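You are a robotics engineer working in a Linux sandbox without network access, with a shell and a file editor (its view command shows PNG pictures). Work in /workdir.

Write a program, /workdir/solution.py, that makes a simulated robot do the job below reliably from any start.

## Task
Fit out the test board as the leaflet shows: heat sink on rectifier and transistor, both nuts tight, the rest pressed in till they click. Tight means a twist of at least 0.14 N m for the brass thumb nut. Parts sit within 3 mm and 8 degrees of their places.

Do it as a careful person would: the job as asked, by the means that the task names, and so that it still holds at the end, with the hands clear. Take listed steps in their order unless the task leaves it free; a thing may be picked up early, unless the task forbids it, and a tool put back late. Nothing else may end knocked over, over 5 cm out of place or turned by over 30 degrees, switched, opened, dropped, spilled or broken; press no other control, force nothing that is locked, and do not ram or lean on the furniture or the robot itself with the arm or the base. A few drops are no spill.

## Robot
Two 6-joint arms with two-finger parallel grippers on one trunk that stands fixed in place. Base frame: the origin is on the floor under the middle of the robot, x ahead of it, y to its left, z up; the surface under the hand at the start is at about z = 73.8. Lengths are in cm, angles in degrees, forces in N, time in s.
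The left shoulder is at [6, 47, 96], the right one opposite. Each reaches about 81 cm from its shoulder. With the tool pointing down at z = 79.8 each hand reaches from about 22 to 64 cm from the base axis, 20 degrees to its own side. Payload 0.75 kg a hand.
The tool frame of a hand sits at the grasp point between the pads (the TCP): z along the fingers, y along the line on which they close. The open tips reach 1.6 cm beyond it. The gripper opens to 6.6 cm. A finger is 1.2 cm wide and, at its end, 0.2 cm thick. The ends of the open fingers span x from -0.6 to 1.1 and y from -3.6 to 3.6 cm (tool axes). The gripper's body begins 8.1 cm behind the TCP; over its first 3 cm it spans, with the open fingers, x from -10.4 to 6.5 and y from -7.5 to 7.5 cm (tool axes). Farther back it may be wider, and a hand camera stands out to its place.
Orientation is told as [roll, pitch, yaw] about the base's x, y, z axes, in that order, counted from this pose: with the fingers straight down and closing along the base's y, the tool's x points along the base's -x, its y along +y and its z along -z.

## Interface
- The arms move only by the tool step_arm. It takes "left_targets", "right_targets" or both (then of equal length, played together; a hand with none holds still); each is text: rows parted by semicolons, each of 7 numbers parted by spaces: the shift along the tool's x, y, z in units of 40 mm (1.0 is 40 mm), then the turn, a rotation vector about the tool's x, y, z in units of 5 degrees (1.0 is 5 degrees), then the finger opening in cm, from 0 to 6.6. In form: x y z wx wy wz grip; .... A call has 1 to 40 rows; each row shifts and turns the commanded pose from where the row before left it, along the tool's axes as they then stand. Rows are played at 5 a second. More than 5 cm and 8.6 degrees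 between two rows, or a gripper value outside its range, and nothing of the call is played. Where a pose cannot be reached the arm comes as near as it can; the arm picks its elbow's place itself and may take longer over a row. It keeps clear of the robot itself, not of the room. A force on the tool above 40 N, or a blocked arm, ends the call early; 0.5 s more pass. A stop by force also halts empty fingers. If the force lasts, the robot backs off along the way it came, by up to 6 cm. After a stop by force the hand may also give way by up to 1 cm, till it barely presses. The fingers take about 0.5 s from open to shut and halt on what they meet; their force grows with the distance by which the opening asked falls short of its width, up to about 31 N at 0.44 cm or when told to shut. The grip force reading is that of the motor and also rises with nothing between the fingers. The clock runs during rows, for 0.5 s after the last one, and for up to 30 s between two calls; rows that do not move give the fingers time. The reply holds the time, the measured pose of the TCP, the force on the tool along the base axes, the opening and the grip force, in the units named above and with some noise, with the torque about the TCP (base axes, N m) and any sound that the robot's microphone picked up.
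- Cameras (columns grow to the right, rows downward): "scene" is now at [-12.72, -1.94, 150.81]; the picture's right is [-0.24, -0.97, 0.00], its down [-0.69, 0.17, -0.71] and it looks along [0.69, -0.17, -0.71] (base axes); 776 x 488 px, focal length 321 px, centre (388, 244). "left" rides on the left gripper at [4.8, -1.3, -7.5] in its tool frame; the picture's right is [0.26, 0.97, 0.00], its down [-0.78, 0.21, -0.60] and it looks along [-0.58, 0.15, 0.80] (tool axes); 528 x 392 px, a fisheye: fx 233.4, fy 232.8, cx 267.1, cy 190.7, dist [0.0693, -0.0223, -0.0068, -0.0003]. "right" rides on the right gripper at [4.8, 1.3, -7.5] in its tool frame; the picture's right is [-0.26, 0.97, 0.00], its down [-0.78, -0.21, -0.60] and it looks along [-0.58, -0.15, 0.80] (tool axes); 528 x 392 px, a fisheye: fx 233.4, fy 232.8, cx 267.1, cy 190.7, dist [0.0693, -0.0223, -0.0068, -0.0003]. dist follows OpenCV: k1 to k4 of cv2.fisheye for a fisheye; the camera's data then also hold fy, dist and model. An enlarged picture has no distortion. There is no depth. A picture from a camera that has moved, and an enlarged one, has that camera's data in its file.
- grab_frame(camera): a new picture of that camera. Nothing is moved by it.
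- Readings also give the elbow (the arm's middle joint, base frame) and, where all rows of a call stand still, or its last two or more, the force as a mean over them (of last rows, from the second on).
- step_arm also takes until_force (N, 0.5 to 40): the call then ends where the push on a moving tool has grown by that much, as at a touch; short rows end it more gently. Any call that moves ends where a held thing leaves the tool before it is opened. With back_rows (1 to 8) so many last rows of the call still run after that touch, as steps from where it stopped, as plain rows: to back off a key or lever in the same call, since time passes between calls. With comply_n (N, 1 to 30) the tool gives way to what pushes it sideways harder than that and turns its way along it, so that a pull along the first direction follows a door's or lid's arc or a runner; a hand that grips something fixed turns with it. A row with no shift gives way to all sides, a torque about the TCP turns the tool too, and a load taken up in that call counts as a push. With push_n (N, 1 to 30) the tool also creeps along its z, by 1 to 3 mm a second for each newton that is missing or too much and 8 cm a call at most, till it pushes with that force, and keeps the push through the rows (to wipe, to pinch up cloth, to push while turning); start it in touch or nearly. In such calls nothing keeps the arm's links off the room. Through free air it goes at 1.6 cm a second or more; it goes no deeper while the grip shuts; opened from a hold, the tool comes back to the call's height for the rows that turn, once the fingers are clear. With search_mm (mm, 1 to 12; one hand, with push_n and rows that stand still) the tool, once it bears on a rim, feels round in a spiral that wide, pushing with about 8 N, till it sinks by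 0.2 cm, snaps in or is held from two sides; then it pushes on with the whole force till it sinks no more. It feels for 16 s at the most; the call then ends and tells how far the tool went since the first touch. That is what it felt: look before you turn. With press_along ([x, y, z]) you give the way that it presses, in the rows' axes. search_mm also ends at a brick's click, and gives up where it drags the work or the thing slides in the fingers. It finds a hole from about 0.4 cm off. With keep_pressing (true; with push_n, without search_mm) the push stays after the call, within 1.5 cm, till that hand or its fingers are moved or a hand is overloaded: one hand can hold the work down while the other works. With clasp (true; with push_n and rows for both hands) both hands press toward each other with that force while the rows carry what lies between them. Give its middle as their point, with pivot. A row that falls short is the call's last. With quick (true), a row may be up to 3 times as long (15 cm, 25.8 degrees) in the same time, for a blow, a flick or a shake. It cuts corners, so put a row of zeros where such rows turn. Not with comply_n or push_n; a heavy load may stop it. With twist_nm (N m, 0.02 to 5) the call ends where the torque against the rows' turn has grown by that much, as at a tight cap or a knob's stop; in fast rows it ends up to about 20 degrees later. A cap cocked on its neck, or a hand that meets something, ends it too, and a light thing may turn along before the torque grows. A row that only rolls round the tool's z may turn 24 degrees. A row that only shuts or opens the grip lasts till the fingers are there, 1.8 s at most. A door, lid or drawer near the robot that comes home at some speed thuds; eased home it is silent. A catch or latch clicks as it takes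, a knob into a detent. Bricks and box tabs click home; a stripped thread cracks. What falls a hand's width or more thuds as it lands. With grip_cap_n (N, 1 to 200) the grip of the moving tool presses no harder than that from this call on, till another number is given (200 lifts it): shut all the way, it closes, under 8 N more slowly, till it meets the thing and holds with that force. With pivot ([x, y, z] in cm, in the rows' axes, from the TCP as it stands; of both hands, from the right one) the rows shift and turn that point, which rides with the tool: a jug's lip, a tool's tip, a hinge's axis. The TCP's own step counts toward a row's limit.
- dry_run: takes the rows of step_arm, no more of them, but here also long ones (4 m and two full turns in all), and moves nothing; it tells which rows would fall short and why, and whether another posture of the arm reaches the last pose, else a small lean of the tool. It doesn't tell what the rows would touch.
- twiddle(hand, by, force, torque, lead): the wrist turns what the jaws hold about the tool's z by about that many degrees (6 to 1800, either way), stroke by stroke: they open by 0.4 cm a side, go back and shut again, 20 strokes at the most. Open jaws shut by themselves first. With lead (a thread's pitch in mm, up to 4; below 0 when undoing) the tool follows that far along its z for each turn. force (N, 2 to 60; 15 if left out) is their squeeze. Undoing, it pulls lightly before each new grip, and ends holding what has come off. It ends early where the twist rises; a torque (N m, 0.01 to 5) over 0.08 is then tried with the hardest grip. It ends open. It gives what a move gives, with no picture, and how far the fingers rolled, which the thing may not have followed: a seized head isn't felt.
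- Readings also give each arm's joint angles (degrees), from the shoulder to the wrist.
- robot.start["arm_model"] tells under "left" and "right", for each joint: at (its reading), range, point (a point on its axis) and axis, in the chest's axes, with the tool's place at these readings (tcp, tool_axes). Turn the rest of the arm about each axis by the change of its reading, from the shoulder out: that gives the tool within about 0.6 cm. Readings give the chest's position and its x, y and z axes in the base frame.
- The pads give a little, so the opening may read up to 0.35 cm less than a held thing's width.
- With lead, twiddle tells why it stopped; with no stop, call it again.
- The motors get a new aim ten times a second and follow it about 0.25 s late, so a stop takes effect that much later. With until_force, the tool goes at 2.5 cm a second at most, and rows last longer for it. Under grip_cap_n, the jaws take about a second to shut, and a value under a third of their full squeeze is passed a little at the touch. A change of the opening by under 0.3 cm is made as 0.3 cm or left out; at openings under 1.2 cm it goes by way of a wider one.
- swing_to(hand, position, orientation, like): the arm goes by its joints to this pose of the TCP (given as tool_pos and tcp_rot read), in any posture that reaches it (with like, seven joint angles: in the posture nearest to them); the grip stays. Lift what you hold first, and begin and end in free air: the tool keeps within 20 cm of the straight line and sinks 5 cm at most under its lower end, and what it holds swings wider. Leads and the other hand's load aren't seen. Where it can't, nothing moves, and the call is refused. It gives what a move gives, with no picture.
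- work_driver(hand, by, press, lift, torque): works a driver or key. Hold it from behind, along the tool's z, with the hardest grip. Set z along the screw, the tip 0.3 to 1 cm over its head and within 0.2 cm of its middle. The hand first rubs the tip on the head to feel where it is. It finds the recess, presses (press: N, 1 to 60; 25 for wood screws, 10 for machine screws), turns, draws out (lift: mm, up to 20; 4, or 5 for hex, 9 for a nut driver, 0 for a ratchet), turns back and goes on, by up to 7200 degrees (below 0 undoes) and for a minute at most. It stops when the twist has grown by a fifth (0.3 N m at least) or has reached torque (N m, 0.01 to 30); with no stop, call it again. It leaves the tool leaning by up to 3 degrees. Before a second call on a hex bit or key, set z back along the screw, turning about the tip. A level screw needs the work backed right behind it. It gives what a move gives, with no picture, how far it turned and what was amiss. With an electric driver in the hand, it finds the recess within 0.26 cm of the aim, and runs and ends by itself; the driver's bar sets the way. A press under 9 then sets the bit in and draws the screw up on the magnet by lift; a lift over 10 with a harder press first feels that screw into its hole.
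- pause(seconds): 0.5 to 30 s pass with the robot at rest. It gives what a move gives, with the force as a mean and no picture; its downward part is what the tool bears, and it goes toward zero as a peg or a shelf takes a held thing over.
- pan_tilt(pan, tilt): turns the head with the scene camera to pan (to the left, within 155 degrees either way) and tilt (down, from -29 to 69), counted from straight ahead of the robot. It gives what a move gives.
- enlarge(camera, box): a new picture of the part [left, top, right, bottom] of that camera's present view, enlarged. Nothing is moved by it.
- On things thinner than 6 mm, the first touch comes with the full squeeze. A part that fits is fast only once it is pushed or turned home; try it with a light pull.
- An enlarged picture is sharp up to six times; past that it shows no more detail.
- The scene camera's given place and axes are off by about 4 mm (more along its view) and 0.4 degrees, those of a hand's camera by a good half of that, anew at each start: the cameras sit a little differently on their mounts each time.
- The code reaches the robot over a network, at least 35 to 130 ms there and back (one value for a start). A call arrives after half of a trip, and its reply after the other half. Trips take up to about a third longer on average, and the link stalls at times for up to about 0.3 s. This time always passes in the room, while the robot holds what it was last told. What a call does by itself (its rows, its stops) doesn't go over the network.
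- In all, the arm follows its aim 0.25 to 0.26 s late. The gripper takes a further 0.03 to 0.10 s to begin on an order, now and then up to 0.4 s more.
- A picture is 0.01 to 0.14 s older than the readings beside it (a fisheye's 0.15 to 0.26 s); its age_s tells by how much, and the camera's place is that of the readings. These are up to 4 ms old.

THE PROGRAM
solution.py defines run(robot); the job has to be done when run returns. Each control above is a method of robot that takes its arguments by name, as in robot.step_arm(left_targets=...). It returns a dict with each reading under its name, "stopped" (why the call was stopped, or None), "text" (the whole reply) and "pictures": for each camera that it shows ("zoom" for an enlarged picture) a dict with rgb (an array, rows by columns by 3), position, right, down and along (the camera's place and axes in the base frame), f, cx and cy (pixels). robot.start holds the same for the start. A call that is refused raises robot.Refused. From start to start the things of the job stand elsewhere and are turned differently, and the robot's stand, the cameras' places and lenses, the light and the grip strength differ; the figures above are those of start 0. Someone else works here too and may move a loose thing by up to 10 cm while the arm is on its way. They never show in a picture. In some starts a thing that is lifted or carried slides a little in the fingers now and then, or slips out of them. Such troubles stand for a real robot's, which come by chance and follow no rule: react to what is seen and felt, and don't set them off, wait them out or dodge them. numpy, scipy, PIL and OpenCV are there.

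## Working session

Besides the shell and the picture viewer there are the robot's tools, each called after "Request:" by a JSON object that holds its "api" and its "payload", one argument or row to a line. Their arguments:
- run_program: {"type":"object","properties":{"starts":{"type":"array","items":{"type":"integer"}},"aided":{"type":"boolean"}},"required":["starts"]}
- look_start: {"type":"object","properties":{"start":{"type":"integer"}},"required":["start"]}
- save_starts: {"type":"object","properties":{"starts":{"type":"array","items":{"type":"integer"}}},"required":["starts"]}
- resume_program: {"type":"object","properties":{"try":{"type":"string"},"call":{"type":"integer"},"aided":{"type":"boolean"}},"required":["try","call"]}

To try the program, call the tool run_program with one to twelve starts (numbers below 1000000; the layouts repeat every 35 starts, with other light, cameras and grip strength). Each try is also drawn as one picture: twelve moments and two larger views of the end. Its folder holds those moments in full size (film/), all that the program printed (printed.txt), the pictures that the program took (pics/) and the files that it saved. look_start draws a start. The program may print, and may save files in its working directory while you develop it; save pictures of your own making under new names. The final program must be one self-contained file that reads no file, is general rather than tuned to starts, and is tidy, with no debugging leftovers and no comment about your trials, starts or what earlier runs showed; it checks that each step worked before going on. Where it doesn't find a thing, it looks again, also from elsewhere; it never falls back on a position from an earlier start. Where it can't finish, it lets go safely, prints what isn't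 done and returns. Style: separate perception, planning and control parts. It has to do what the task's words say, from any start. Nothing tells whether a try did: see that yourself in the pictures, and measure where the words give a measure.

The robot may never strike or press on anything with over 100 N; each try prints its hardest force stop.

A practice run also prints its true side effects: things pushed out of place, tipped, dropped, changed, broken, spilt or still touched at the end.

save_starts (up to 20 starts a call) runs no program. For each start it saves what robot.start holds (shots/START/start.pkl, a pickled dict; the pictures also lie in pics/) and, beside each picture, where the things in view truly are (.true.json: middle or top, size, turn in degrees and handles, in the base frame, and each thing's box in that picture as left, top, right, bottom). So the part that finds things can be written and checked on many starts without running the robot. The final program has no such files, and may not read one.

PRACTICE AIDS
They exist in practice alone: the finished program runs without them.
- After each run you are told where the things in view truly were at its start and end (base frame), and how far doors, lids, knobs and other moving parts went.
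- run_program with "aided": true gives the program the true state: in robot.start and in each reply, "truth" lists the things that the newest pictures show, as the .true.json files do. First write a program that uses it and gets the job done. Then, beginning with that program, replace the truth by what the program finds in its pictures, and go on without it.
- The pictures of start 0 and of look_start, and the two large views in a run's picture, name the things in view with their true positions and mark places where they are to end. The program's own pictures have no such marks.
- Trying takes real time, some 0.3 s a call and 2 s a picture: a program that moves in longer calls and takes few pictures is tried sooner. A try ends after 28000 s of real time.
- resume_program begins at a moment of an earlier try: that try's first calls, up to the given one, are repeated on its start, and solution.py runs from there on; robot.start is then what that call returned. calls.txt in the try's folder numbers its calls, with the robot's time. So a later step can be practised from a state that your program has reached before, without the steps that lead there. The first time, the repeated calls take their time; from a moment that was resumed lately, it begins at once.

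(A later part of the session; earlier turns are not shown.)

```bash
cd /workdir; ls; wc -l src/*.py dev/*.py; cat src/a_geom.py src/b_shape.py src/c_models.py
```

```text
__pycache__
dev
old
pics
runs
shots
solution.py
src
start0
    89 src/a_geom.py
   116 src/b_shape.py
   257 src/c_models.py
   182 src/d_view.py
   104 src/e_kin.py
   121 src/f_rig.py
   228 src/g_find.py
   219 src/g_scene.py
   355 src/h_plan.py
   124 src/j_arm.py
   296 src/k_skills.py
   107 src/m_job.py
    39 dev/base0.py
    16 dev/crop.py
    50 dev/devarm.py
    48 dev/dims.py
    25 dev/e1.py
    21 dev/e10.py
    15 dev/e11.py
    14 dev/e12.py
     7 dev/e13.py
    11 dev/e14.py
    39 dev/e2.py
    17 dev/e3.py
    13 dev/e4.py
    20 dev/e5.py
    25 dev/e6.py
    19 dev/e7.py
    11 dev/e8.py
    15 dev/e9.py
    21 dev/f1.py
    13 dev/f2.py
    35 dev/f3.py
    74 dev/harness.py
    38 dev/lib.py
     9 dev/mont.py
     9 dev/ov.py
     8 dev/pv.py
    22 dev/q1.py
    23 dev/q2.py
    44 dev/q3.py
    29 dev/q4.py
    21 dev/q5.py
    35 dev/q6.py
    25 dev/q7.py
    24 dev/r1.py
     4 dev/r2.py
    21 dev/r3.py
    16 dev/r4.py
    25 dev/r5.py
    24 dev/r6.py
    49 dev/r7.py
    18 dev/recal.py
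     5 dev/v1.py
    25 dev/walls.py
     5 dev/x1.py
    11 dev/x2.py
    16 dev/x3.py
    23 dev/x4.py
    24 dev/x5.py
     8 dev/x6.py
  3307 total
"""Fits out the test board: finds the parts, plans grasps and regrasps, and builds it step by step.

Lengths are in cm and angles in degrees unless a name says otherwise; poses are 4x4 matrices.
"""
import copy
import itertools
import math

import cv2
import numpy as np
from scipy.spatial import ConvexHull
from scipy.spatial.transform import Rotation

# =============================================================================================
# Geometry
# =============================================================================================

UP = np.array([0.0, 0.0, 1.0])


def turn(axis, angle):
    """Rotation matrix about 'x', 'y' or 'z'."""
    c, s = math.cos(math.radians(angle)), math.sin(math.radians(angle))
    if axis == "x":
        return np.array([[1, 0, 0], [0, c, -s], [0, s, c]])
    if axis == "y":
        return np.array([[c, 0, s], [0, 1, 0], [-s, 0, c]])
    return np.array([[c, -s, 0], [s, c, 0], [0, 0, 1]])


def pose(rot=None, at=(0.0, 0.0, 0.0)):
    out = np.eye(4)
    if rot is not None:
        out[:3, :3] = rot
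    out[:3, 3] = at
    return out


def inverse(T):
    return pose(T[:3, :3].T, -T[:3, :3].T @ T[:3, 3])


def apply(T, points):
    return np.asarray(points, float) @ T[:3, :3].T + T[:3, 3]


def apply_each(poses, points):
    """The same points under each of many poses."""
    return points @ poses[..., :3, :3].swapaxes(-1, -2) + poses[..., None, :3, 3]


def shifted(T, by):
    return pose(T[:3, :3], T[:3, 3] + by)


def from_rotvec(vec):
    return Rotation.from_rotvec(vec, degrees=True).as_matrix()


def to_rotvec(rot):
    return Rotation.from_matrix(rot).as_rotvec(degrees=True)


def nudged(T, step):
    """T shifted by step[:3] and turned about its own origin by step[3:], both in outer axes."""
    return pose(from_rotvec(step[3:]) @ T[:3, :3], T[:3, 3] + step[:3])


def difference(goal, T):
    """The step with which nudged(T, step) equals goal."""
    return np.r_[goal[:3, 3] - T[:3, 3], to_rotvec(goal[:3, :3] @ T[:3, :3].T)]


def norm(v):
    return float(np.linalg.norm(v))


def unit(v):
    v = np.asarray(v, float)
    return v / np.maximum(np.linalg.norm(v, axis=-1, keepdims=True), 1e-9)


def angle_between(a, b):
    return math.degrees(math.acos(np.clip(unit(a) @ unit(b), -1, 1)))


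def wrapped(angle):
    return (angle + 180.0) % 360.0 - 180.0


# =============================================================================================
# Models: convex solids and shapes made of them
# =============================================================================================

RIDGE, HOLLOW, GRADED = 0, 1, 2


class Solid:
    """A convex body, given by its corners. Edges between nearly level faces count as smooth."""

    def __init__(self, corners, colour=None, radius=0.0):
        self.corners = np.asarray(corners, float)
        self.colour, self.radius = colour, radius
        self.hull = ConvexHull(self.corners)
        _, first = np.unique(np.round(self.hull.equations, 4) + 0.0, axis=0, return_index=True)
        self.planes = self.hull.equations[np.sort(first)]
        self.middle = self.corners.mean(0)
        self.reach = float(np.linalg.norm(self.corners - self.middle, axis=1).max())

    def edges(self):
        """Ends and face normals of each edge."""
        hull, found = self.hull, []
        for i, neighbours in enumerate(hull.neighbors):
            for k, j in enumerate(neighbours):
                n1, n2 = hull.equations[i, :3], hull.equations[j, :3]
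                if j > i and n1 @ n2 < 0.9999:
                    a, b = self.corners[np.delete(hull.simplices[i], k)]
                    found.append((a, b, n1, n2))
        return found

    def depth(self, points):
        """Distance of points outside the solid (a lower bound); negative inside."""
        return (points @ self.planes[:, :3].T + self.planes[:, 3]).max(-1)

    def hides(self, points, eye, shrink=0.01):
        """Which points the solid hides from the eye."""
        rays = eye - points
        along = np.clip(((self.middle - points) * rays).sum(1) / (rays * rays).sum(1), 0, 1)
        near = np.flatnonzero(np.linalg.norm(points + rays * along[:, None] - self.middle, axis=1) < self.reach)
        hidden = np.zeros(len(points), bool)
        if len(near):
            out = points[near] @ self.planes[:, :3].T + self.planes[:, 3] + shrink
            rate = rays[near] @ self.planes[:, :3].T
            cross = -out / np.where(np.abs(rate) < 1e-9, 1e-9, rate)
            enter = np.where(rate <= -1e-9, cross, 0.0).max(1)
            leave = np.where(rate > -1e-9, cross, 1.0).min(1)
            hidden[near] = np.maximum(enter, 0.0) < np.minimum(leave, 1.0)
        return hidden


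def block(size, at=(0, 0, 0), colour=None, radius=0.0):
    signs = np.array(list(itertools.product((-0.5, 0.5), repeat=3)))
    return Solid(signs * size + at, colour, radius)


def circle(diameter, count=32):
    angles = (np.arange(count) + 0.5) * 2 * np.pi / count
    return np.c_[np.cos(angles), np.sin(angles), np.zeros(count)] * diameter / 2


def drum(diameter, height, at=(0, 0, 0), colour=None, axis="z", radius=0.0):
    ring = circle(diameter)
    corners = np.vstack([ring - UP * height / 2, ring + UP * height / 2])
    return Solid((corners if axis == "z" else corners[:, [0, 2, 1]]) + at, colour, radius)


class Shape:
    """Solids that move together, with points spread along their edges for matching with pictures.

    Further lines may be given, each by its ends, its two face normals and its kind: RIDGE or
    HOLLOW, plus GRADED if its first face is always the redder or lighter side in a picture.
    """

    def __init__(self, solids, lines=(), spacing=0.12):
        self.solids = list(solids)
        edges = [(*edge, RIDGE, solid.radius) for solid in self.solids for edge in solid.edges()]
        columns = []
        for a, b, n1, n2, kind, radius in edges + [(*line, 0.0) for line in lines]:
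            a, b = np.asarray(a, float), np.asarray(b, float)
            length, tangent = norm(b - a), unit(b - a)
            trim = min(radius, length / 4) if length > 0.5 else 0.0
            count = max(1, round((length - 2 * trim) / spacing))
            smooth = np.dot(n1, n2) > 0.95
            radius = 0.0 if smooth else radius
            inset = radius * (np.add(n1, n2)) / (1 + np.dot(n1, n2))
            for share in (np.arange(count) + 0.5) / count:
                columns.append(np.r_[a + tangent * (trim + share * (length - 2 * trim)) - inset, tangent, n1, n2,
                                     radius, smooth, kind, length / count])
        table = np.array(columns)
        for solid in self.solids:
            table = table[solid.depth(table[:, :3]) > -0.012 - 1.01 * table[:, 12]]
        self.points, self.tangents, self.first, self.second = (table[:, i:i + 3] for i in (0, 3, 6, 9))
        self.radii, self.lengths = table[:, 12], table[:, 15]
        kinds = table[:, 14].astype(int)
        self.smooth, self.hollow, self.graded = table[:, 13] > 0, kinds & HOLLOW > 0, kinds & GRADED > 0

    def seen_from(self, eye):
        """Index, place, outward direction and outline flag of the edge points that an eye sees."""
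        rays = unit(eye - self.points)
        one, two = (self.first * rays).sum(1), (self.second * rays).sum(1)
        outline = ((one > 0) != (two > 0)) & ~self.hollow
        crease = (np.minimum(one, two) > 0.12) & ~self.smooth
        index = np.flatnonzero(outline | crease)
        outline = outline[index]
        middle = unit(self.first[index] + self.second[index])
        across = unit(np.cross(self.tangents[index], rays[index]))
        away = np.where(outline[:, None] & ~self.graded[index, None], middle, self.second[index] - self.first[index])
        away[self.hollow[index]] *= -1
        across *= np.where((across * away).sum(1) < 0, -1.0, 1.0)[:, None]
        points = self.points[index] + np.where(outline[:, None], across, middle) * self.radii[index, None]
        keep = np.ones(len(index), bool)
        for solid in self.solids if len(self.solids) > 1 else ():
            keep[keep] = ~solid.hides(points[keep], eye, 0.015 + 0.6 * solid.radius)
        return index[keep], points[keep], across[keep], outline[keep]



# =============================================================================================
# Models: the gripper, the parts and the board
# =============================================================================================

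TIP = np.array([0.28, 0.0, 1.6])
TIP_HALF_WIDTH = 0.44
FULL_OPENING = 6.6
CAMERA_PLACES = {"left": (4.77, -1.27, -7.5), "right": (4.77, 1.27, -7.5)}


def prism(sections):
    """Solid through rectangles, each given as (z, x from, x to, y from, y to)."""
    return Solid([(x, y, z) for z, x0, x1, y0, y1 in sections for x in (x0, x1) for y in (y0, y1)])


def finger(side):
    """A shut finger in the tool frame: blade, knuckle and carriage."""
    end, waist = (1.6, -0.16, 0.72, 0.0, 0.18), (-4.1, -2.4, 2.0, 0.5, 2.4)
    pieces = ([end, waist], [waist, (-5.2, -2.9, 3.1, 0.6, 2.6), (-6.5, -2.9, 3.1, 0.7, 2.6)],
              [(-6.5, -2.1, 2.1, 0.7, 2.6), (-8.3, -2.1, 2.1, 0.7, 2.6)])
    return [prism([(z, x0, x1, side * y0, side * y1) for z, x0, x1, y0, y1 in piece]) for piece in pieces]


FINGERS = {side: finger(side) for side in (-1, 1)}
PALM = [prism([(-8.1, -2.2, 2.2, -7.6, 7.6), (-11.0, -2.2, 2.2, -7.6, 7.6)]),
        prism([(-11.0, -3.0, 3.0, -3.0, 3.0), (-23.0, -3.0, 3.0, -3.0, 3.0)]),
        prism([(-9.5, -10.4, -5.0, -2.4, 2.4), (-11.7, -11.3, -2.0, -2.4, 2.4), (-14.0, -8.5, -2.0, -2.4, 2.4)])]
LENS = prism([(-7.0, 4.6, 5.8, -2.3, 2.3), (-8.2, 2.0, 6.6, -2.6, 2.6), (-9.4, 2.0, 6.0, -2.6, 2.6)])

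BLACK, GREY, BROWN = (45, 45, 45), (180, 180, 180), (150, 80, 45)
BRASS, ORANGE, YELLOW = (200, 140, 25), (240, 145, 45), (250, 215, 50)
PURPLE, BLUE, TEAL, RED = (140, 65, 180), (55, 110, 210), (50, 180, 170), (230, 65, 55)
SPOTS = np.array(list(itertools.product((-0.62, 0.0, 0.62), repeat=3)))


class Kind:
    """A kind of part, with its origin in the middle of its foot, z up and x along its length.

    folds tells how many turns about z leave it the same (0: any). Each grip gives the point midway
    between two spots that can be pinched, the x and y from there to one of them, and how much it is shunned.
    """

    def __init__(self, name, size, solids, folds, grips, drawn=None, lines=()):
        self.name, self.size, self.solids, self.folds, self.grips = name, np.array(size, float), solids, folds, grips
        self.shape = Shape(drawn or solids, lines, 0.2 if drawn else 0.12)
        self.coarse = Shape(solids, lines, 0.3 if drawn else 0.25)
        self.colour = max(solids, key=lambda solid: (solid.colour != BLACK, solid.hull.volume)).colour
        self.lid = name.endswith("can")
        self.marked = len(solids) == 1 and name != "nut"
        self.bleed = {BLACK: 0.2, GREY: 0.0}.get(self.colour, 0.7)
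        self.spots = [solid.middle + (solid.corners.max(0) - solid.middle) * SPOTS for solid in solids]
        self.corners = np.vstack([solid.corners for solid in solids])
        self.middle, self.span = UP * size[2] / 2, norm(size)
        count = folds or 24
        self.alike = np.array([pose(turn("z", 360 * i / count)) for i in range(count)])
        self.upended = pose(turn("x", 180), 2 * self.middle)

    def nearest_like(self, T, other):
        """Of the poses that look the same as T, the one turned most like another."""
        relative = T[:3, :3].T @ other[:3, :3]
        angle = math.degrees(math.atan2(relative[1, 0] - relative[0, 1], relative[0, 0] + relative[1, 1]))
        step = 360 / self.folds if self.folds else 1e-3
        return T @ pose(turn("z", round(angle / step) * step))

    def levelled(self, T):
        """A round part's pose spun about its axis till its x is level."""
        return T if self.folds else T @ pose(turn("z", math.degrees(math.atan2(-T[2, 0], T[2, 1]))))

    def coloured_spots(self, eye):
        """Colour of each solid, with those spots inside it that no solid of another colour hides."""
        for solid, spots in zip(self.solids, self.spots):
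            for other in self.solids:
                if other.colour != solid.colour:
                    spots = spots[~other.hides(spots, eye)]
            yield solid.colour, spots


def hole_lines(diameter, at):
    rim = circle(diameter, 12)
    return [(a + at, b + at, UP, -unit(a + b), RIDGE) for a, b in zip(rim, np.roll(rim, -1, 0))]


def heat_sink():
    plate = block((13.4, 3.6, 0.4), UP * 0.2, GREY)
    fins = [block((5.0, 0.22, 2.1), (0, y, 1.45), GREY) for y in np.linspace(-1.7, 1.7, 8)]
    holes = hole_lines(0.6, (-5.6, 0, 0.4)) + hole_lines(0.6, (5.6, 0, 0.4))
    return Kind("heat sink", (13.4, 3.6, 2.5), [plate, block((5.0, 3.6, 2.1), UP * 1.45, GREY)], 2,
                box_grips(1.3, 5.0, 3.6), [plate] + fins, holes)


def box_grips(height, length, width, cost=0.0):
    """Grips on a box's faces, and on opposite upright edges."""
    at, x, y = UP * height, length / 2, width / 2
    return [(at, x, 0.0, cost), (at, 0.0, y, cost), (at, x - 0.03, y - 0.03, cost + 1.2),
            (at, x - 0.03, 0.03 - y, cost + 1.2)]


def box_kind(name, size, colour, height, folds=2, more_grips=()):
    return Kind(name, size, [block(size, UP * size[2] / 2, colour, 0.08)], folds,
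                box_grips(height, *size[:2]) + list(more_grips))


def flat_kind(name, size, colour, folds):
    """A low box that needs no push, so it may also be held high up and near one side."""
    x, y = size[0] / 2, size[1] / 2
    aside = [grip for k in (-1, 1) for grip in (((0, k * (y - 0.5), 0.95), x, 0.0, 0.6),
                                                ((k * (x - 0.5), 0, 0.95), 0.0, y, 0.6))]
    return box_kind(name, size, colour, 0.8, folds, box_grips(1.05, *size[:2], 0.3) + aside)


def can_kind(name, diameter, height, colour, grip_height):
    return Kind(name, (diameter, diameter, height), [drum(diameter, height, UP * height / 2, colour, radius=0.05)], 0,
                [(UP * grip_height, diameter / 2, 0.0, 0.0)])


KINDS = {kind.name: kind for kind in (
    flat_kind("rectifier", (2.8, 2.8, 1.2), BROWN, 4),
    flat_kind("transistor", (3.6, 2.4, 1.2), BLACK, 2),
    heat_sink(),
    can_kind("nut", 2.1, 1.2, BRASS, 0.75),
    Kind("transformer", (2.4, 2.2, 2.6), [block((2.4, 2.2, 0.8), UP * 0.4, BLACK, 0.05),
                                          block((2.44, 0.84, 1.8), UP * 1.7, BLACK, 0.03),
                                          block((1.68, 2.2, 1.56), UP * 1.6, ORANGE, 0.3)], 2,
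         [(UP * 1.6, 1.2, 0.0, 0.0), (UP * 1.55, 0.0, 1.1, 0.1)]),
    box_kind("grey capacitor", (3.6, 2.2, 3.0), GREY, 1.7),
    box_kind("black capacitor", (3.6, 1.6, 2.6), BLACK, 1.55),
    Kind("choke", (3.2, 2.0, 3.8), [block((3.2, 2.0, 0.8), UP * 0.4, BLACK, 0.1),
                                    drum(2.8, 1.42, UP * 2.3, ORANGE, "y", 0.15)], 2,
         [(UP * 2.3, 1.5, 0.0, 0.0), (UP * 3.0, 0.0, 0.75, 0.3)] + box_grips(2.3, 3.0, 1.5)[2:]),
    can_kind("purple can", 1.25, 2.1, PURPLE, 1.3),
    can_kind("blue can", 1.6, 2.6, BLUE, 1.5),
    box_kind("relay", (2.1, 1.7, 2.0), TEAL, 1.3),
    box_kind("yellow capacitor", (2.6, 1.3, 2.1), YELLOW, 1.3),
    can_kind("buzzer", 1.5, 1.5, BLACK, 1.05),
    Kind("control card", (4.4, 1.0, 3.4), [block((4.4, 1.0, 0.8), UP * 0.4, BLUE),
                                           block((4.4, 0.28, 2.6), UP * 2.1, BLUE),
                                           block((2.2, 0.2, 0.9), (0, -0.24, 2.06), BLACK)], 1,
         [(UP * 1.25, 2.2, 0.0, 0.0), (UP * 2.7, 0.0, 0.15, 0.3)]),
    box_kind("fuse carrier", (3.0, 1.2, 1.8), RED, 1.2),
)}

# What the leaflet shows: the number of the step, the kind of part, its place on the board, and how it is fixed.
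LAID, SCREWED, CLICKED = "laid", "screwed", "clicked"
LEAFLET = (
    (2, "rectifier", (-5.4, 6.0, 0.0), LAID),
    (2, "transistor", (-1.0, 6.0, 0.0), LAID),
    (3, "heat sink", (-3.0, 6.0, 1.2), LAID),
    (4, "nut", (-8.6, 6.0, 1.6), SCREWED),
    (4, "nut", (2.6, 6.0, 1.6), SCREWED),
    (5, "choke", (8.0, 6.0, 0.0), CLICKED),
    (5, "transformer", (8.2, 1.2, 0.0), CLICKED),
    (5, "grey capacitor", (3.0, 1.2, 0.0), CLICKED),
    (5, "black capacitor", (-2.4, 1.2, 0.0), CLICKED),
    (5, "black capacitor", (-7.6, 1.2, 0.0), CLICKED),
    (6, "purple can", (8.4, -2.8, 0.0), CLICKED),
    (6, "blue can", (4.7, -2.8, 0.0), CLICKED),
    (6, "blue can", (1.0, -2.8, 0.0), CLICKED),
    (6, "relay", (-3.4, -2.8, 0.0), CLICKED),
    (6, "yellow capacitor", (-8.0, -2.8, 0.0), CLICKED),
    (7, "buzzer", (6.0, -6.2, 0.0), CLICKED),
    (7, "control card", (-1.0, -6.2, 0.0), CLICKED),
    (7, "fuse carrier", (-7.6, -6.2, 0.0), CLICKED),
)
TABLE_HEIGHT, FLOOR_GUESS = 73.8, 73.72
BOARD_HEIGHT = 75.56
BOARD_FRAME = (23.6, 19.1)
WALL, STUD_DIAMETER, STUD_HEIGHT = 0.32, 0.5, 2.6


class Place:
    """Where a part belongs, in the board's frame: x to the right, y to the back, z up from its face."""

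    def __init__(self, step, name, at, fixing):
        self.step, self.kind, self.at, self.fixing = step, KINDS[name], np.array(at), fixing
        self.pose = pose(None, at)
        self.wall_height = 0.0 if at[2] else 0.36 if fixing == LAID else 0.59
        self.entry = self.wall_height or STUD_HEIGHT - at[2]

    def rim(self, out, height):
        """Corners of the part's outline, widened by out, at a height over the board."""
        size = self.kind.size
        if self.kind.folds == 0:
            corners = circle(size[0] + 2 * out, 24)
        else:
            corners = np.array([[-1, -1, 0], [1, -1, 0], [1, 1, 0], [-1, 1, 0]]) * (size / 2 + out)
        return corners + self.at + UP * height

    def wall_lines(self):
        """Outer top edges of the socket's white wall."""
        corners = self.rim(WALL, self.wall_height)
        return [(a, b, UP, unit(np.cross(b - a, UP)), GRADED) for a, b in zip(corners, np.roll(corners, -1, 0))]

    def wall(self):
        return Solid(np.vstack([self.rim(WALL, 0.0), self.rim(WALL, self.wall_height)]))


PLACES = list(itertools.starmap(Place, LEAFLET))
SOCKETS = [place for place in PLACES if place.wall_height]
BOARD_SHAPE = Shape([], [line for place in SOCKETS for line in place.wall_lines()], 0.2)


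class Part:
    """A part and its pose when last seen, with the close views of it there and how sure it is which end is its top."""

    def __init__(self, kind, T, sureness=0.0):
        self.kind, self.pose, self.sureness = kind, T, sureness
        self.views = []
        self.place = None

    @property
    def centre(self):
        return apply(self.pose, self.kind.middle)

    @property
    def corners(self):
        return apply(self.pose, self.kind.corners)


def resting_poses(kind):
    """The ways a part can rest on a level top at z = 0 with its middle over the origin, lowest first."""
    hull = Solid(kind.corners)
    ways = {}
    for down in (-UP, (0, 1, 0), (0, -1, 0), UP, (1, 0, 0), (-1, 0, 0)):
        towards = hull.planes[:, :3] @ down
        facing = hull.planes[towards > 0.9]
        normal = facing[np.argmax((facing[:, :3] @ kind.middle + facing[:, 3]) / (facing[:, :3] @ down)), :3]
        normal = np.array(down, float) if kind.folds == 0 else normal
        if any(angle_between(T[:3, :3] @ normal, other) < 10 for other in ways for T in kind.alike):
            continue
        rot = Rotation.align_vectors([-UP], [normal])[0].as_matrix()
        middle = rot @ kind.middle
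        ways[tuple(normal)] = pose(rot, (-middle[0], -middle[1], -(kind.corners @ rot[2]).min()))
    return sorted(ways.values(), key=lambda T: round(apply(T, kind.middle)[2], 1))


def ways_to_lie(kind):
    """Resting poses at all headings, without those that would look the same, and whether each is a usual one."""
    count = 12 * math.ceil(norm(kind.size[:2]) / 1.9)
    ways = {}
    for rest, heading in itertools.product(RESTS[kind], np.arange(count) * 360 / count):
        T = pose(turn("z", heading)) @ rest
        looks = [np.r_[corners.mean(0), np.cov(corners.T).ravel(), (corners[:, :2] ** 4).mean() * (kind.folds > 0)]
                 for corners in (apply(T, solid.corners) for solid in kind.solids)]
        usual = rest[2, 2] > 0.9 or rest is RESTS[kind][0]
        ways.setdefault(tuple(np.round(np.ravel(looks) + 1e-6, 3)), (T, usual))
    return list(ways.values())


RESTS = {kind: resting_poses(kind) for kind in KINDS.values()}
WAYS_TO_LIE = {kind: ways_to_lie(kind) for kind in KINDS.values()}
STUDS = [place.at * (1, 1, 0) for place in PLACES if place.fixing == SCREWED]
BOARD_BODIES = ([block((*BOARD_FRAME, 2.0), -UP)] + [place.wall() for place in SOCKETS]
                + [drum(STUD_DIAMETER, STUD_HEIGHT, at + UP * STUD_HEIGHT / 2) for at in STUDS])
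DECK_FRONT, DECK_HEIGHT = 19.0, 86.0
CLUTTER_BEHIND, CLUTTER_SLOPE, CLUTTER_HEIGHT = 12.5, 1.7, 104.0
```

```bash
cd /workdir; cat src/h_plan.py
```

```text
# =============================================================================================
# Planning: free space, grasps and regrasps
# =============================================================================================

def skin(solids, spacing):
    """Points spread over the faces of solids."""
    points = []
    for solid in solids:
        for a, b, c in solid.corners[solid.hull.simplices]:
            count = math.ceil(max(norm(b - a), norm(c - a), norm(c - b)) / spacing * 2)
            points += [a + (b - a) * i / count + (c - a) * j / count
                       for i in range(count + 1) for j in range(count + 1 - i)]
    points = np.array(points)
    _, first = np.unique(np.floor(points / spacing), axis=0, return_index=True)
    return np.vstack([points[first]] + [solid.corners for solid in solids])


BLADE_POINTS = skin(FINGERS[1][:1], 0.3)
BLADE_POINTS = BLADE_POINTS[BLADE_POINTS[:, 2] > -2.5]
FINGER_POINTS = np.vstack([BLADE_POINTS, skin(FINGERS[1], 1.0)])
PALM_POINTS = skin(PALM + [LENS], 1.5)
KEEL = np.vstack([solid.corners for solid in PALM + [LENS]])


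def finger_points(opening, points=FINGER_POINTS):
    points = points + (0.0, opening / 2, 0.0)
    return np.vstack([points, points * (1, -1, 1)])


class Terrain:
    """The height of everything on the table, seen from above."""

    CELL, LOW, HIGH = 0.1, np.array([0.0, -80.0]), np.array([90.0, 70.0])

    def __init__(self, board, parts, floor=TABLE_HEIGHT):
        self.heights = np.full(np.round((self.HIGH - self.LOW) / self.CELL).astype(int), floor, np.float32)
        self.floor, self.widened = floor, {}
        bodies = [apply(board, body.corners) for body in BOARD_BODIES]
        bodies += [apply(part.pose, solid.corners) for part in parts for solid in part.kind.solids]
        for corners in sorted(bodies, key=lambda corners: corners[:, 2].max()):
            outline = cv2.convexHull(np.int32((corners[:, 1::-1] - self.LOW[::-1]) / self.CELL * 16))
            cv2.fillConvexPoly(self.heights, outline, max(float(corners[:, 2].max()), floor), cv2.LINE_8, 4)
        self.heights[:round(DECK_FRONT / self.CELL)] = DECK_HEIGHT
        behind = self.heights[round((board[0, 3] + CLUTTER_BEHIND) / self.CELL):]
        behind[:] = np.minimum(BOARD_HEIGHT + CLUTTER_SLOPE * self.CELL * np.arange(len(behind)), CLUTTER_HEIGHT)[:, None]

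    def over(self, points, margin):
        """How far points lie above everything within a margin around them, less that margin."""
        if margin not in self.widened:
            cells = 2 * round(margin / self.CELL) + 1
            form = cv2.MORPH_ELLIPSE if margin < 1 else cv2.MORPH_RECT
            self.widened[margin] = cv2.dilate(self.heights, cv2.getStructuringElement(form, (cells, cells)))
        cells = np.rint((points[..., :2] - self.LOW) / self.CELL).astype(int)
        cells = np.clip(cells, 0, np.array(self.heights.shape) - 1)
        return points[..., 2] - self.widened[margin][cells[..., 0], cells[..., 1]] - margin

    def crowding(self, tools, opening):
        """A cost for how near the gripper comes to things at each tool pose; infinite if it touches."""
        fingers, palm = apply_each(tools, finger_points(opening)), apply_each(tools, PALM_POINTS)
        cost = np.zeros(len(tools))
        for points, margin, price in ((fingers, 0.0, np.inf), (fingers, 0.1, 0.8), (fingers, 0.2, 0.25),
                                      (fingers, 0.4, 0.1), (palm, 0.3, np.inf), (palm, 0.8, 0.4)):
            cost[self.over(points, margin).min(1) < 0] += price
        return cost


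class Grasps:
    """All ways to hold a kind of part: the tool's poses in the part's frame, widths and costs."""

    def __init__(self, kind):
        found = []
        for at, x, y, cost in kind.grips:
            across, width = unit((x, y, 0.0)), 2 * math.hypot(x, y)
            blades = finger_points(width + 0.1, BLADE_POINTS)
            for angle, side in itertools.product(range(-180, 180, 5), (1, -1) if kind.folds == 1 else (1,)):
                along = from_rotvec(across * angle) @ -UP
                rot = np.column_stack([np.cross(side * across, along), side * across, along])
                tool = pose(rot, at + (0.08 + 0.22 * (1 - along[2] ** 2) ** 2) * along - rot @ TIP)
                if all(solid.depth(apply(tool, blades)).min() > 0 for solid in kind.solids):
                    found.append((tool, width, cost))
        self.tools, self.widths, self.costs = (np.array(column) for column in zip(*found))


class Transfer:
    """One carry: which hand takes a part how, and the pose at which it sets it down, finally or not."""

    def __init__(self, hand, grasp, width, start, end, final):
        self.hand, self.grasp, self.width, self.start, self.end, self.final = hand, grasp, width, start, end, final


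class Ratchet:
    """The tool's poses, a step of angle apart and clockwise, for one stroke on a nut that is right down."""

    OPENING, PITCH = 3.2, 0.08

    def __init__(self, hand, tools, step):
        self.hand, self.tools, self.step = hand, tools, step
        self.stroke = step * (len(tools) - 1)

    def poses(self, angle, height):
        """Poses for a stroke of about so many degrees, below zero to undo, that begins at a height."""
        count = min(len(self.tools), 1 + max(1, round(abs(angle) / self.step)))
        first = (len(self.tools) - count) // 2
        tools = self.tools[first:first + count][::1 if angle > 0 else -1]
        turns = np.sign(angle) * np.arange(count) * self.step / 360
        return np.array([shifted(T, UP * max(0.0, height - self.PITCH * share)) for T, share in zip(tools, turns)])


class Station:
    """A pose of a part, with the cost of each hand taking or leaving it there by each grasp.

    The costs leave out the things around till crowding has been added.
    """

    def __init__(self, planner, kind, T, terrain, spare, pressing=False):
        self.grasps, self.terrain, self.spare = planner.grasps(kind), terrain, spare
        self.poses = T @ kind.alike
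        self.tools = self.poses[:, None] @ self.grasps.tools
        above = (self.tools[..., 2, :3] @ KEEL.T).min(-1) + self.tools[..., 2, 3] > terrain.floor + 0.3
        self.all_costs = np.full((2, *above.shape), np.inf)
        self.all_costs[:, above] = [planner.strain(hand, self.tools[above], pressing) for hand in HANDS]
        self.costs, self.complete = self.all_costs.min(1), False

    def add_crowding(self):
        for width in np.unique(self.grasps.widths):
            chosen = (self.all_costs < self.costs[:, None] + 1.5).any(0) & (self.grasps.widths == width)
            opening = min(width + self.spare, FULL_OPENING)
            self.all_costs[:, chosen] += self.terrain.crowding(self.tools[chosen], opening)
            self.all_costs[:, ~chosen & (self.grasps.widths == width)] = np.inf
        self.costs, self.complete = self.all_costs.min(1), True

    def pose(self, hand, grasp):
        return self.poses[self.all_costs[hand, :, grasp].argmin()]


class Planner:
    """Plans views, the order of work, and the cheapest series of carries, by way of the table if need be."""

    ROOM_TO_PICK, ROOM_TO_FREE = 0.9, 0.5
    CARRY_COST = 1.5
    VIEWED = np.array([-2.5, 0.0, 7.5])

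    def __init__(self, rig):
        self.rig = rig
        self.known_grasps = {}

    def grasps(self, kind):
        if kind not in self.known_grasps:
            self.known_grasps[kind] = Grasps(kind)
        return self.known_grasps[kind]

    def strain(self, hand, tools, pressing=False):
        """A cost for leaning far, nearing the joints' limits and, to press, seeing badly; infinite if out of reach."""
        chain = self.rig.chains[hand]
        room = chain.room(chain.posture(tools))
        lean = np.degrees(np.arccos(np.clip(-tools[..., 2, 2], -1, 1)))
        cost = (lean / 70) ** 2 + np.maximum(0, 1 - room / (12 if pressing else 7)) ** 2 * 2
        if pressing:
            cost += 0.5 * (1 + tools[..., 2, :3] @ unit(TIP - np.array(CAMERA_PLACES[hand]) * (1, 0, 1))) ** 2
        return np.where((room > 0.0) & (lean < 64), cost, np.inf)

    def board_views(self, hand):
        """Postures from which a hand's camera sees the board in many different ways."""
        chain, middle = self.rig.chains[hand], self.rig.board[:3, 3]
        heading = math.degrees(math.atan2(*(middle - chain.shoulder)[1::-1]))
        for distance, lean, aside, roll in ((26, 45, 0, 0), (42, 58, 0, 0), (19, 25, 0, 0), (22, 40, 35, -40),
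                                            (22, 40, -35, 40), (20, 50, 0, 80), (24, 30, 0, 165), (20, 50, 0, -80)):
            sight = turn("z", heading + aside) @ turn("y", -lean)
            rot = sight @ TOOL_DOWN @ turn("z", roll) @ turn("y", 30)
            q = chain.solve(pose(rot, middle + distance * sight[:, 2] - rot @ CAMERA_PLACES[hand]), 3.0)
            if q is not None:
                yield q

    def viewpoint(self, part, terrain, arms, shunned=()):
        """The hand and posture for a close look at a part, at one of its ends if its top isn't known."""
        rots = np.array([turn("z", heading) @ turn("y", -lean) @ TOOL_DOWN @ turn("z", roll)
                         for lean in (0, 20, 40) for heading in range(0, 360, 30 if lean else 360)
                         for roll in range(0, 360, 30)])
        tools = np.array([pose(rot, part.centre - rot @ self.VIEWED * stretch) for rot in rots
                          for stretch in (1.0, 1.0 + part.kind.span / 8)])
        clear = terrain.over(apply_each(tools, np.vstack([finger_points(FULL_OPENING), PALM_POINTS])), 1.2).min(1) > 0
        best = []
        for hand, arm in arms.items():
            eyes = apply_each(tools, np.array([CAMERA_PLACES[hand]]))[:, 0] - part.centre
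            rays, q = unit(eyes), arm.chain.posture(tools)
            hidden = terrain.over(part.centre + rays[:, None] * np.arange(0.5, 9, 0.5)[:, None], 0.2).min(1) < 0
            cost = self.strain(hand, tools) + 3 * hidden + 4 * (rays[:, 2] - 0.85) ** 2 + np.abs(q - arm.q).max(1) / 300
            cost += np.abs(np.linalg.norm(eyes, axis=1) - 14 - 0.6 * part.kind.span) / 15
            cost += 4 * np.maximum(0, 0.65 - np.abs(rays @ part.pose[:3, 2])) * (part.sureness < 1)
            for eye in shunned:
                cost += 2 * np.maximum(0, rays @ unit(eye - part.centre) - 0.5)
            cost = np.where(clear & np.isfinite(cost), cost, np.inf)
            best.append((cost.min(), hand, q[cost.argmin()]))
        cost, hand, q = min(best, key=lambda entry: entry[0])
        if not np.isfinite(cost):
            raise Mishap(f"no hand can look at the {part.kind.name}")
        return hand, q

    def staging_poses(self, kind, terrain):
        """Poses at which a part might be set down for another grasp, at the roomiest spots near the board."""
        board = self.rig.board[:3, 3]
        taken = (terrain.heights > terrain.floor + 0.4).astype(np.uint8)
        free = cv2.distanceTransform(1 - taken, cv2.DIST_L2, 5) * terrain.CELL
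        spots = []
        for y_from, y_to in ((-26, -10), (-10, 0), (0, 10), (10, 22)):
            xs, ys = np.meshgrid(board[0] + np.arange(-17.0, -2, 0.5), board[1] + np.arange(y_from, y_to, 0.5))
            cells = np.rint((np.stack([xs, ys]) - terrain.LOW[:, None, None]) / terrain.CELL).astype(int)
            merit = np.minimum(free[cells[0], cells[1]], kind.span / 2 + 3.0) - 0.02 * np.abs(ys)
            best = np.unravel_index(merit.argmax(), merit.shape)
            if free[tuple(cells[:, best[0], best[1]])] > min(kind.span / 2 + 0.6, 3.0):
                spots.append((xs[best], ys[best], TABLE_HEIGHT))
        rests = [rest for rest in RESTS[kind] if rest[2, 2] > 0.9 or rest is RESTS[kind][0]]
        rests = [pose(turn("z", yaw)) @ rest for rest in rests
                 for yaw in range(0, 360 if rest[2, 2] < 0.9 else 360 // len(kind.alike), 15)]
        body = skin(kind.solids, 0.4)
        poses = [shifted(rest, spot) for spot in spots for rest in rests]
        return [T for T in poses if terrain.over(apply(T, body), 0.4).min() > -0.5]

    def first_transfer(self, part, goal, others):
        """The first carry on the best way of a part to a goal pose."""
        kind, grasps = part.kind, self.grasps(part.kind)
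        floor = float(np.clip(part.corners[:, 2].min() - 0.05, TABLE_HEIGHT - 0.3, TABLE_HEIGHT))
        terrain = Terrain(self.rig.board, others)
        here = Station(self, kind, part.pose, Terrain(self.rig.board, others, floor), self.ROOM_TO_PICK)
        ends = [Station(self, kind, goal, terrain, self.ROOM_TO_FREE, True)]
        here.add_crowding()
        ends[0].add_crowding()
        carry = grasps.costs + self.CARRY_COST
        if (here.costs + ends[0].costs + carry).min() > 2 * self.CARRY_COST + 0.3:
            ends += [Station(self, kind, T, terrain, self.ROOM_TO_PICK) for T in self.staging_poses(kind, terrain)]
        while True:
            costs = np.array([end.costs for end in ends])
            onward, after = np.r_[0.0, np.full(len(ends) - 1, np.inf)], np.zeros(len(ends), int)
            for _ in range(3):
                options = costs + onward[:, None, None]
                through = (costs + carry + options.min(0)).reshape(len(ends), -1)
                onward[1:], after[1:] = through.min(1)[1:], options.argmin(0).ravel()[through.argmin(1)][1:]
            total = here.costs + carry + costs + onward[:, None, None]
            end, hand, grasp = np.unravel_index(total.argmin(), total.shape)
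            if not np.isfinite(total.min()):
                raise Mishap(f"no way is found to take the {kind.name} to its place")
            unsure = [ends[i] for i in {end, after[end], after[after[end]]} if not ends[i].complete]
            if not unsure:
                note("plan", kind.name, HANDS[hand], "final" if end == 0 else "stage", "cost %.1f w %.1f" % (total.min(), grasps.widths[grasp]), "lean", *[round(angle_between((T @ grasps.tools[grasp])[:3, 2], -UP)) for T in (here.pose(hand, grasp), ends[end].pose(hand, grasp))], "room", *[round(float(self.rig.chains[HANDS[hand]].room(self.rig.chains[HANDS[hand]].posture(T @ grasps.tools[grasp])))) for T in (here.pose(hand, grasp), ends[end].pose(hand, grasp))])  #DEV
                return Transfer(HANDS[hand], grasps.tools[grasp], grasps.widths[grasp], here.pose(hand, grasp),
                                ends[end].pose(hand, grasp), end == 0)
            for station in unsure:
                station.add_crowding()

    def cost_to_leave(self, hold, poses, terrain):
        """The cost of leaving a part, as it is held, at each of some poses."""
        tools = poses @ inverse(hold.grip)
        cost = self.strain(hold.arm.hand, tools)
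        reached = np.isfinite(cost)
        cost[reached] += terrain.crowding(tools[reached], min(hold.width + self.ROOM_TO_FREE, FULL_OPENING))
        return cost

    def pusher(self, part, terrain, shift):
        """The hand and the tool's pose for shut fingertips on a part's top, shifted along it."""
        top = apply(part.pose, (shift, 0.0, part.kind.size[2]))
        rots = [turn("z", heading) @ turn("y", -lean) @ TOOL_DOWN @ turn("z", roll) for roll in (0, 180)
                for lean in range(0, 61, 10) for heading in range(0, 360, 10)]
        tools = np.array([pose(rot, top - rot @ (TIP + np.sign(-rot[2, 0].round(2)) * np.array([TIP_HALF_WIDTH, 0, 0])))
                          for rot in rots])
        crowding = terrain.crowding(pose(None, UP * 0.45) @ tools, 0.0)
        costs = np.array([self.strain(hand, tools, True) + crowding for hand in HANDS])
        if not np.isfinite(costs.min()):
            raise Mishap(f"no hand reaches the top of the {part.kind.name}")
        hand, best = np.unravel_index(costs.argmin(), costs.shape)
        return HANDS[hand], tools[best]

    def ratchet(self, foot, terrain):
        """The widest stroke with which a hand can turn a nut that stands at a point."""
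        pinch, headings = foot + UP * KINDS["nut"].grips[0][0][2], np.arange(170, -171, -4.0)
        best = None
        for hand, lean, roll in itertools.product(HANDS, range(0, 61, 5), (0, 180)):
            chain = self.rig.chains[hand]
            outward = math.degrees(math.atan2(*(foot - chain.shoulder)[1::-1]))
            tools = np.array([pose(rot, pinch + 0.15 * rot[:, 2] - rot @ TIP) for rot in (
                turn("z", outward + heading) @ turn("y", -lean) @ TOOL_DOWN @ turn("z", roll) for heading in headings)])
            q = chain.posture(tools)
            good = (chain.room(q) > 2.5) & (np.abs(np.gradient(q, axis=0)).max(1) < 16)
            good[good] = terrain.crowding(tools[good], Ratchet.OPENING) < 0.5
            for usable, run in itertools.groupby(range(len(tools)), lambda i: good[i]):
                run = list(run)
                merit = min(4.0 * (len(run) - 1), 240.0) - 0.2 * lean + min(chain.room(q[run]).min(), 8.0)
                if usable and len(run) > 4 and (best is None or merit > best[0]):
                    best = merit, Ratchet(hand, tools[run], 4.0)
        if best is None:
            raise Mishap("no hand can turn the nut")
        note("ratchet", best[1].hand, best[1].stroke, "lean", round(angle_between(best[1].tools[0][:3, 2], -UP)))  #DEV
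        return best[1]

    def next_place(self, places, parts):
        """Of the places of one step, the one that would get hardest to fill once the others are."""
        def cost(place, filled):
            terrain = Terrain(self.rig.board, parts + [Part(other.kind, self.rig.board @ other.pose) for other in filled])
            station = Station(self, place.kind, self.rig.board @ place.pose, terrain, self.ROOM_TO_FREE, True)
            station.add_crowding()
            return min((station.costs + station.grasps.costs).min(), 20.0)

        def regret(place):
            return round(cost(place, [other for other in places if other is not place]) - cost(place, []), 1)

        return max(places, key=regret) if len(places) > 1 else places[0]


def route(chain, q, goal, terrain, points, margin=1.2):
    """Postures from q to a goal posture: straight up, over all that is in the way, and straight down.

    points, in the tool frame, are kept clear of the terrain.
    """
    ends = [chain.forward(q), chain.forward(goal)]
    count = 3 + int(max(np.abs(goal - q).max() / 6, norm(ends[1][:3, 3] - ends[0][:3, 3]) / 2.5))
    shares = (1 - np.cos(np.linspace(0, np.pi, count))) / 2
    tools = np.array([chain.forward(q + share * (goal - q)) for share in shares])
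    lifts = np.maximum(0, -terrain.over(apply_each(tools, points), margin).min(1))
    lifts = np.max([np.pad(lifts, 2, "edge")[i:i + count] for i in range(5)], 0)
    lifts = np.max(lifts - 0.8 * np.abs(np.subtract.outer(range(count), range(count))), 1)
    rising, sinking = (np.linspace(0, lift, 1 + math.ceil(lift / 0.9))[:-1] for lift in lifts[[0, -1]])
    path = chain.posture(np.array([shifted(ends[0], UP * lift) for lift in rising[1:]]
                                  + [shifted(T, UP * lift) for T, lift in zip(tools, lifts)]
                                  + [shifted(ends[1], UP * lift) for lift in sinking[::-1]]))
    if not np.isfinite(path).all():
        raise Mishap("the arm can't rise over what is in its way")
    return path


class Hunch:
    """Weighted guesses of how far a held part truly is from where it is thought to be, narrowed by touch."""

    def __init__(self, covariance, play):
        random = np.random.default_rng(0)
        self.errors = random.multivariate_normal(np.zeros(3), covariance + np.eye(3) * 0.05 ** 2, 6000)
        self.errors[::5] *= 2.2
        self.weights, self.play = np.ones(len(self.errors)), play

    def add_miss(self, at):
        """The part came to rest on the rim, thought to be this far from the middle of the opening."""
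        truly = at + self.errors
        inside = ramp(np.abs(truly[:, :2]).max(1), self.play + 0.04, self.play - 0.04)
        self.weights *= (np.exp(-0.5 * (truly[:, 2] / 0.04) ** 2) + 0.03) * (1 - 0.8 * inside)
        self.weights /= self.weights.sum()

    @property
    def height(self):
        return np.average(self.errors[:, 2], weights=self.weights)

    def best_aim(self):
        """The sideways offset at which the part is likeliest to go in."""
        aims = grid(0.6, 0.04)
        across = np.linalg.norm(aims[:, None, :2] + self.errors[::3, :2], axis=2)
        return aims[(np.exp(-0.5 * (across / self.play) ** 2) @ self.weights[::3]).argmax()]
```

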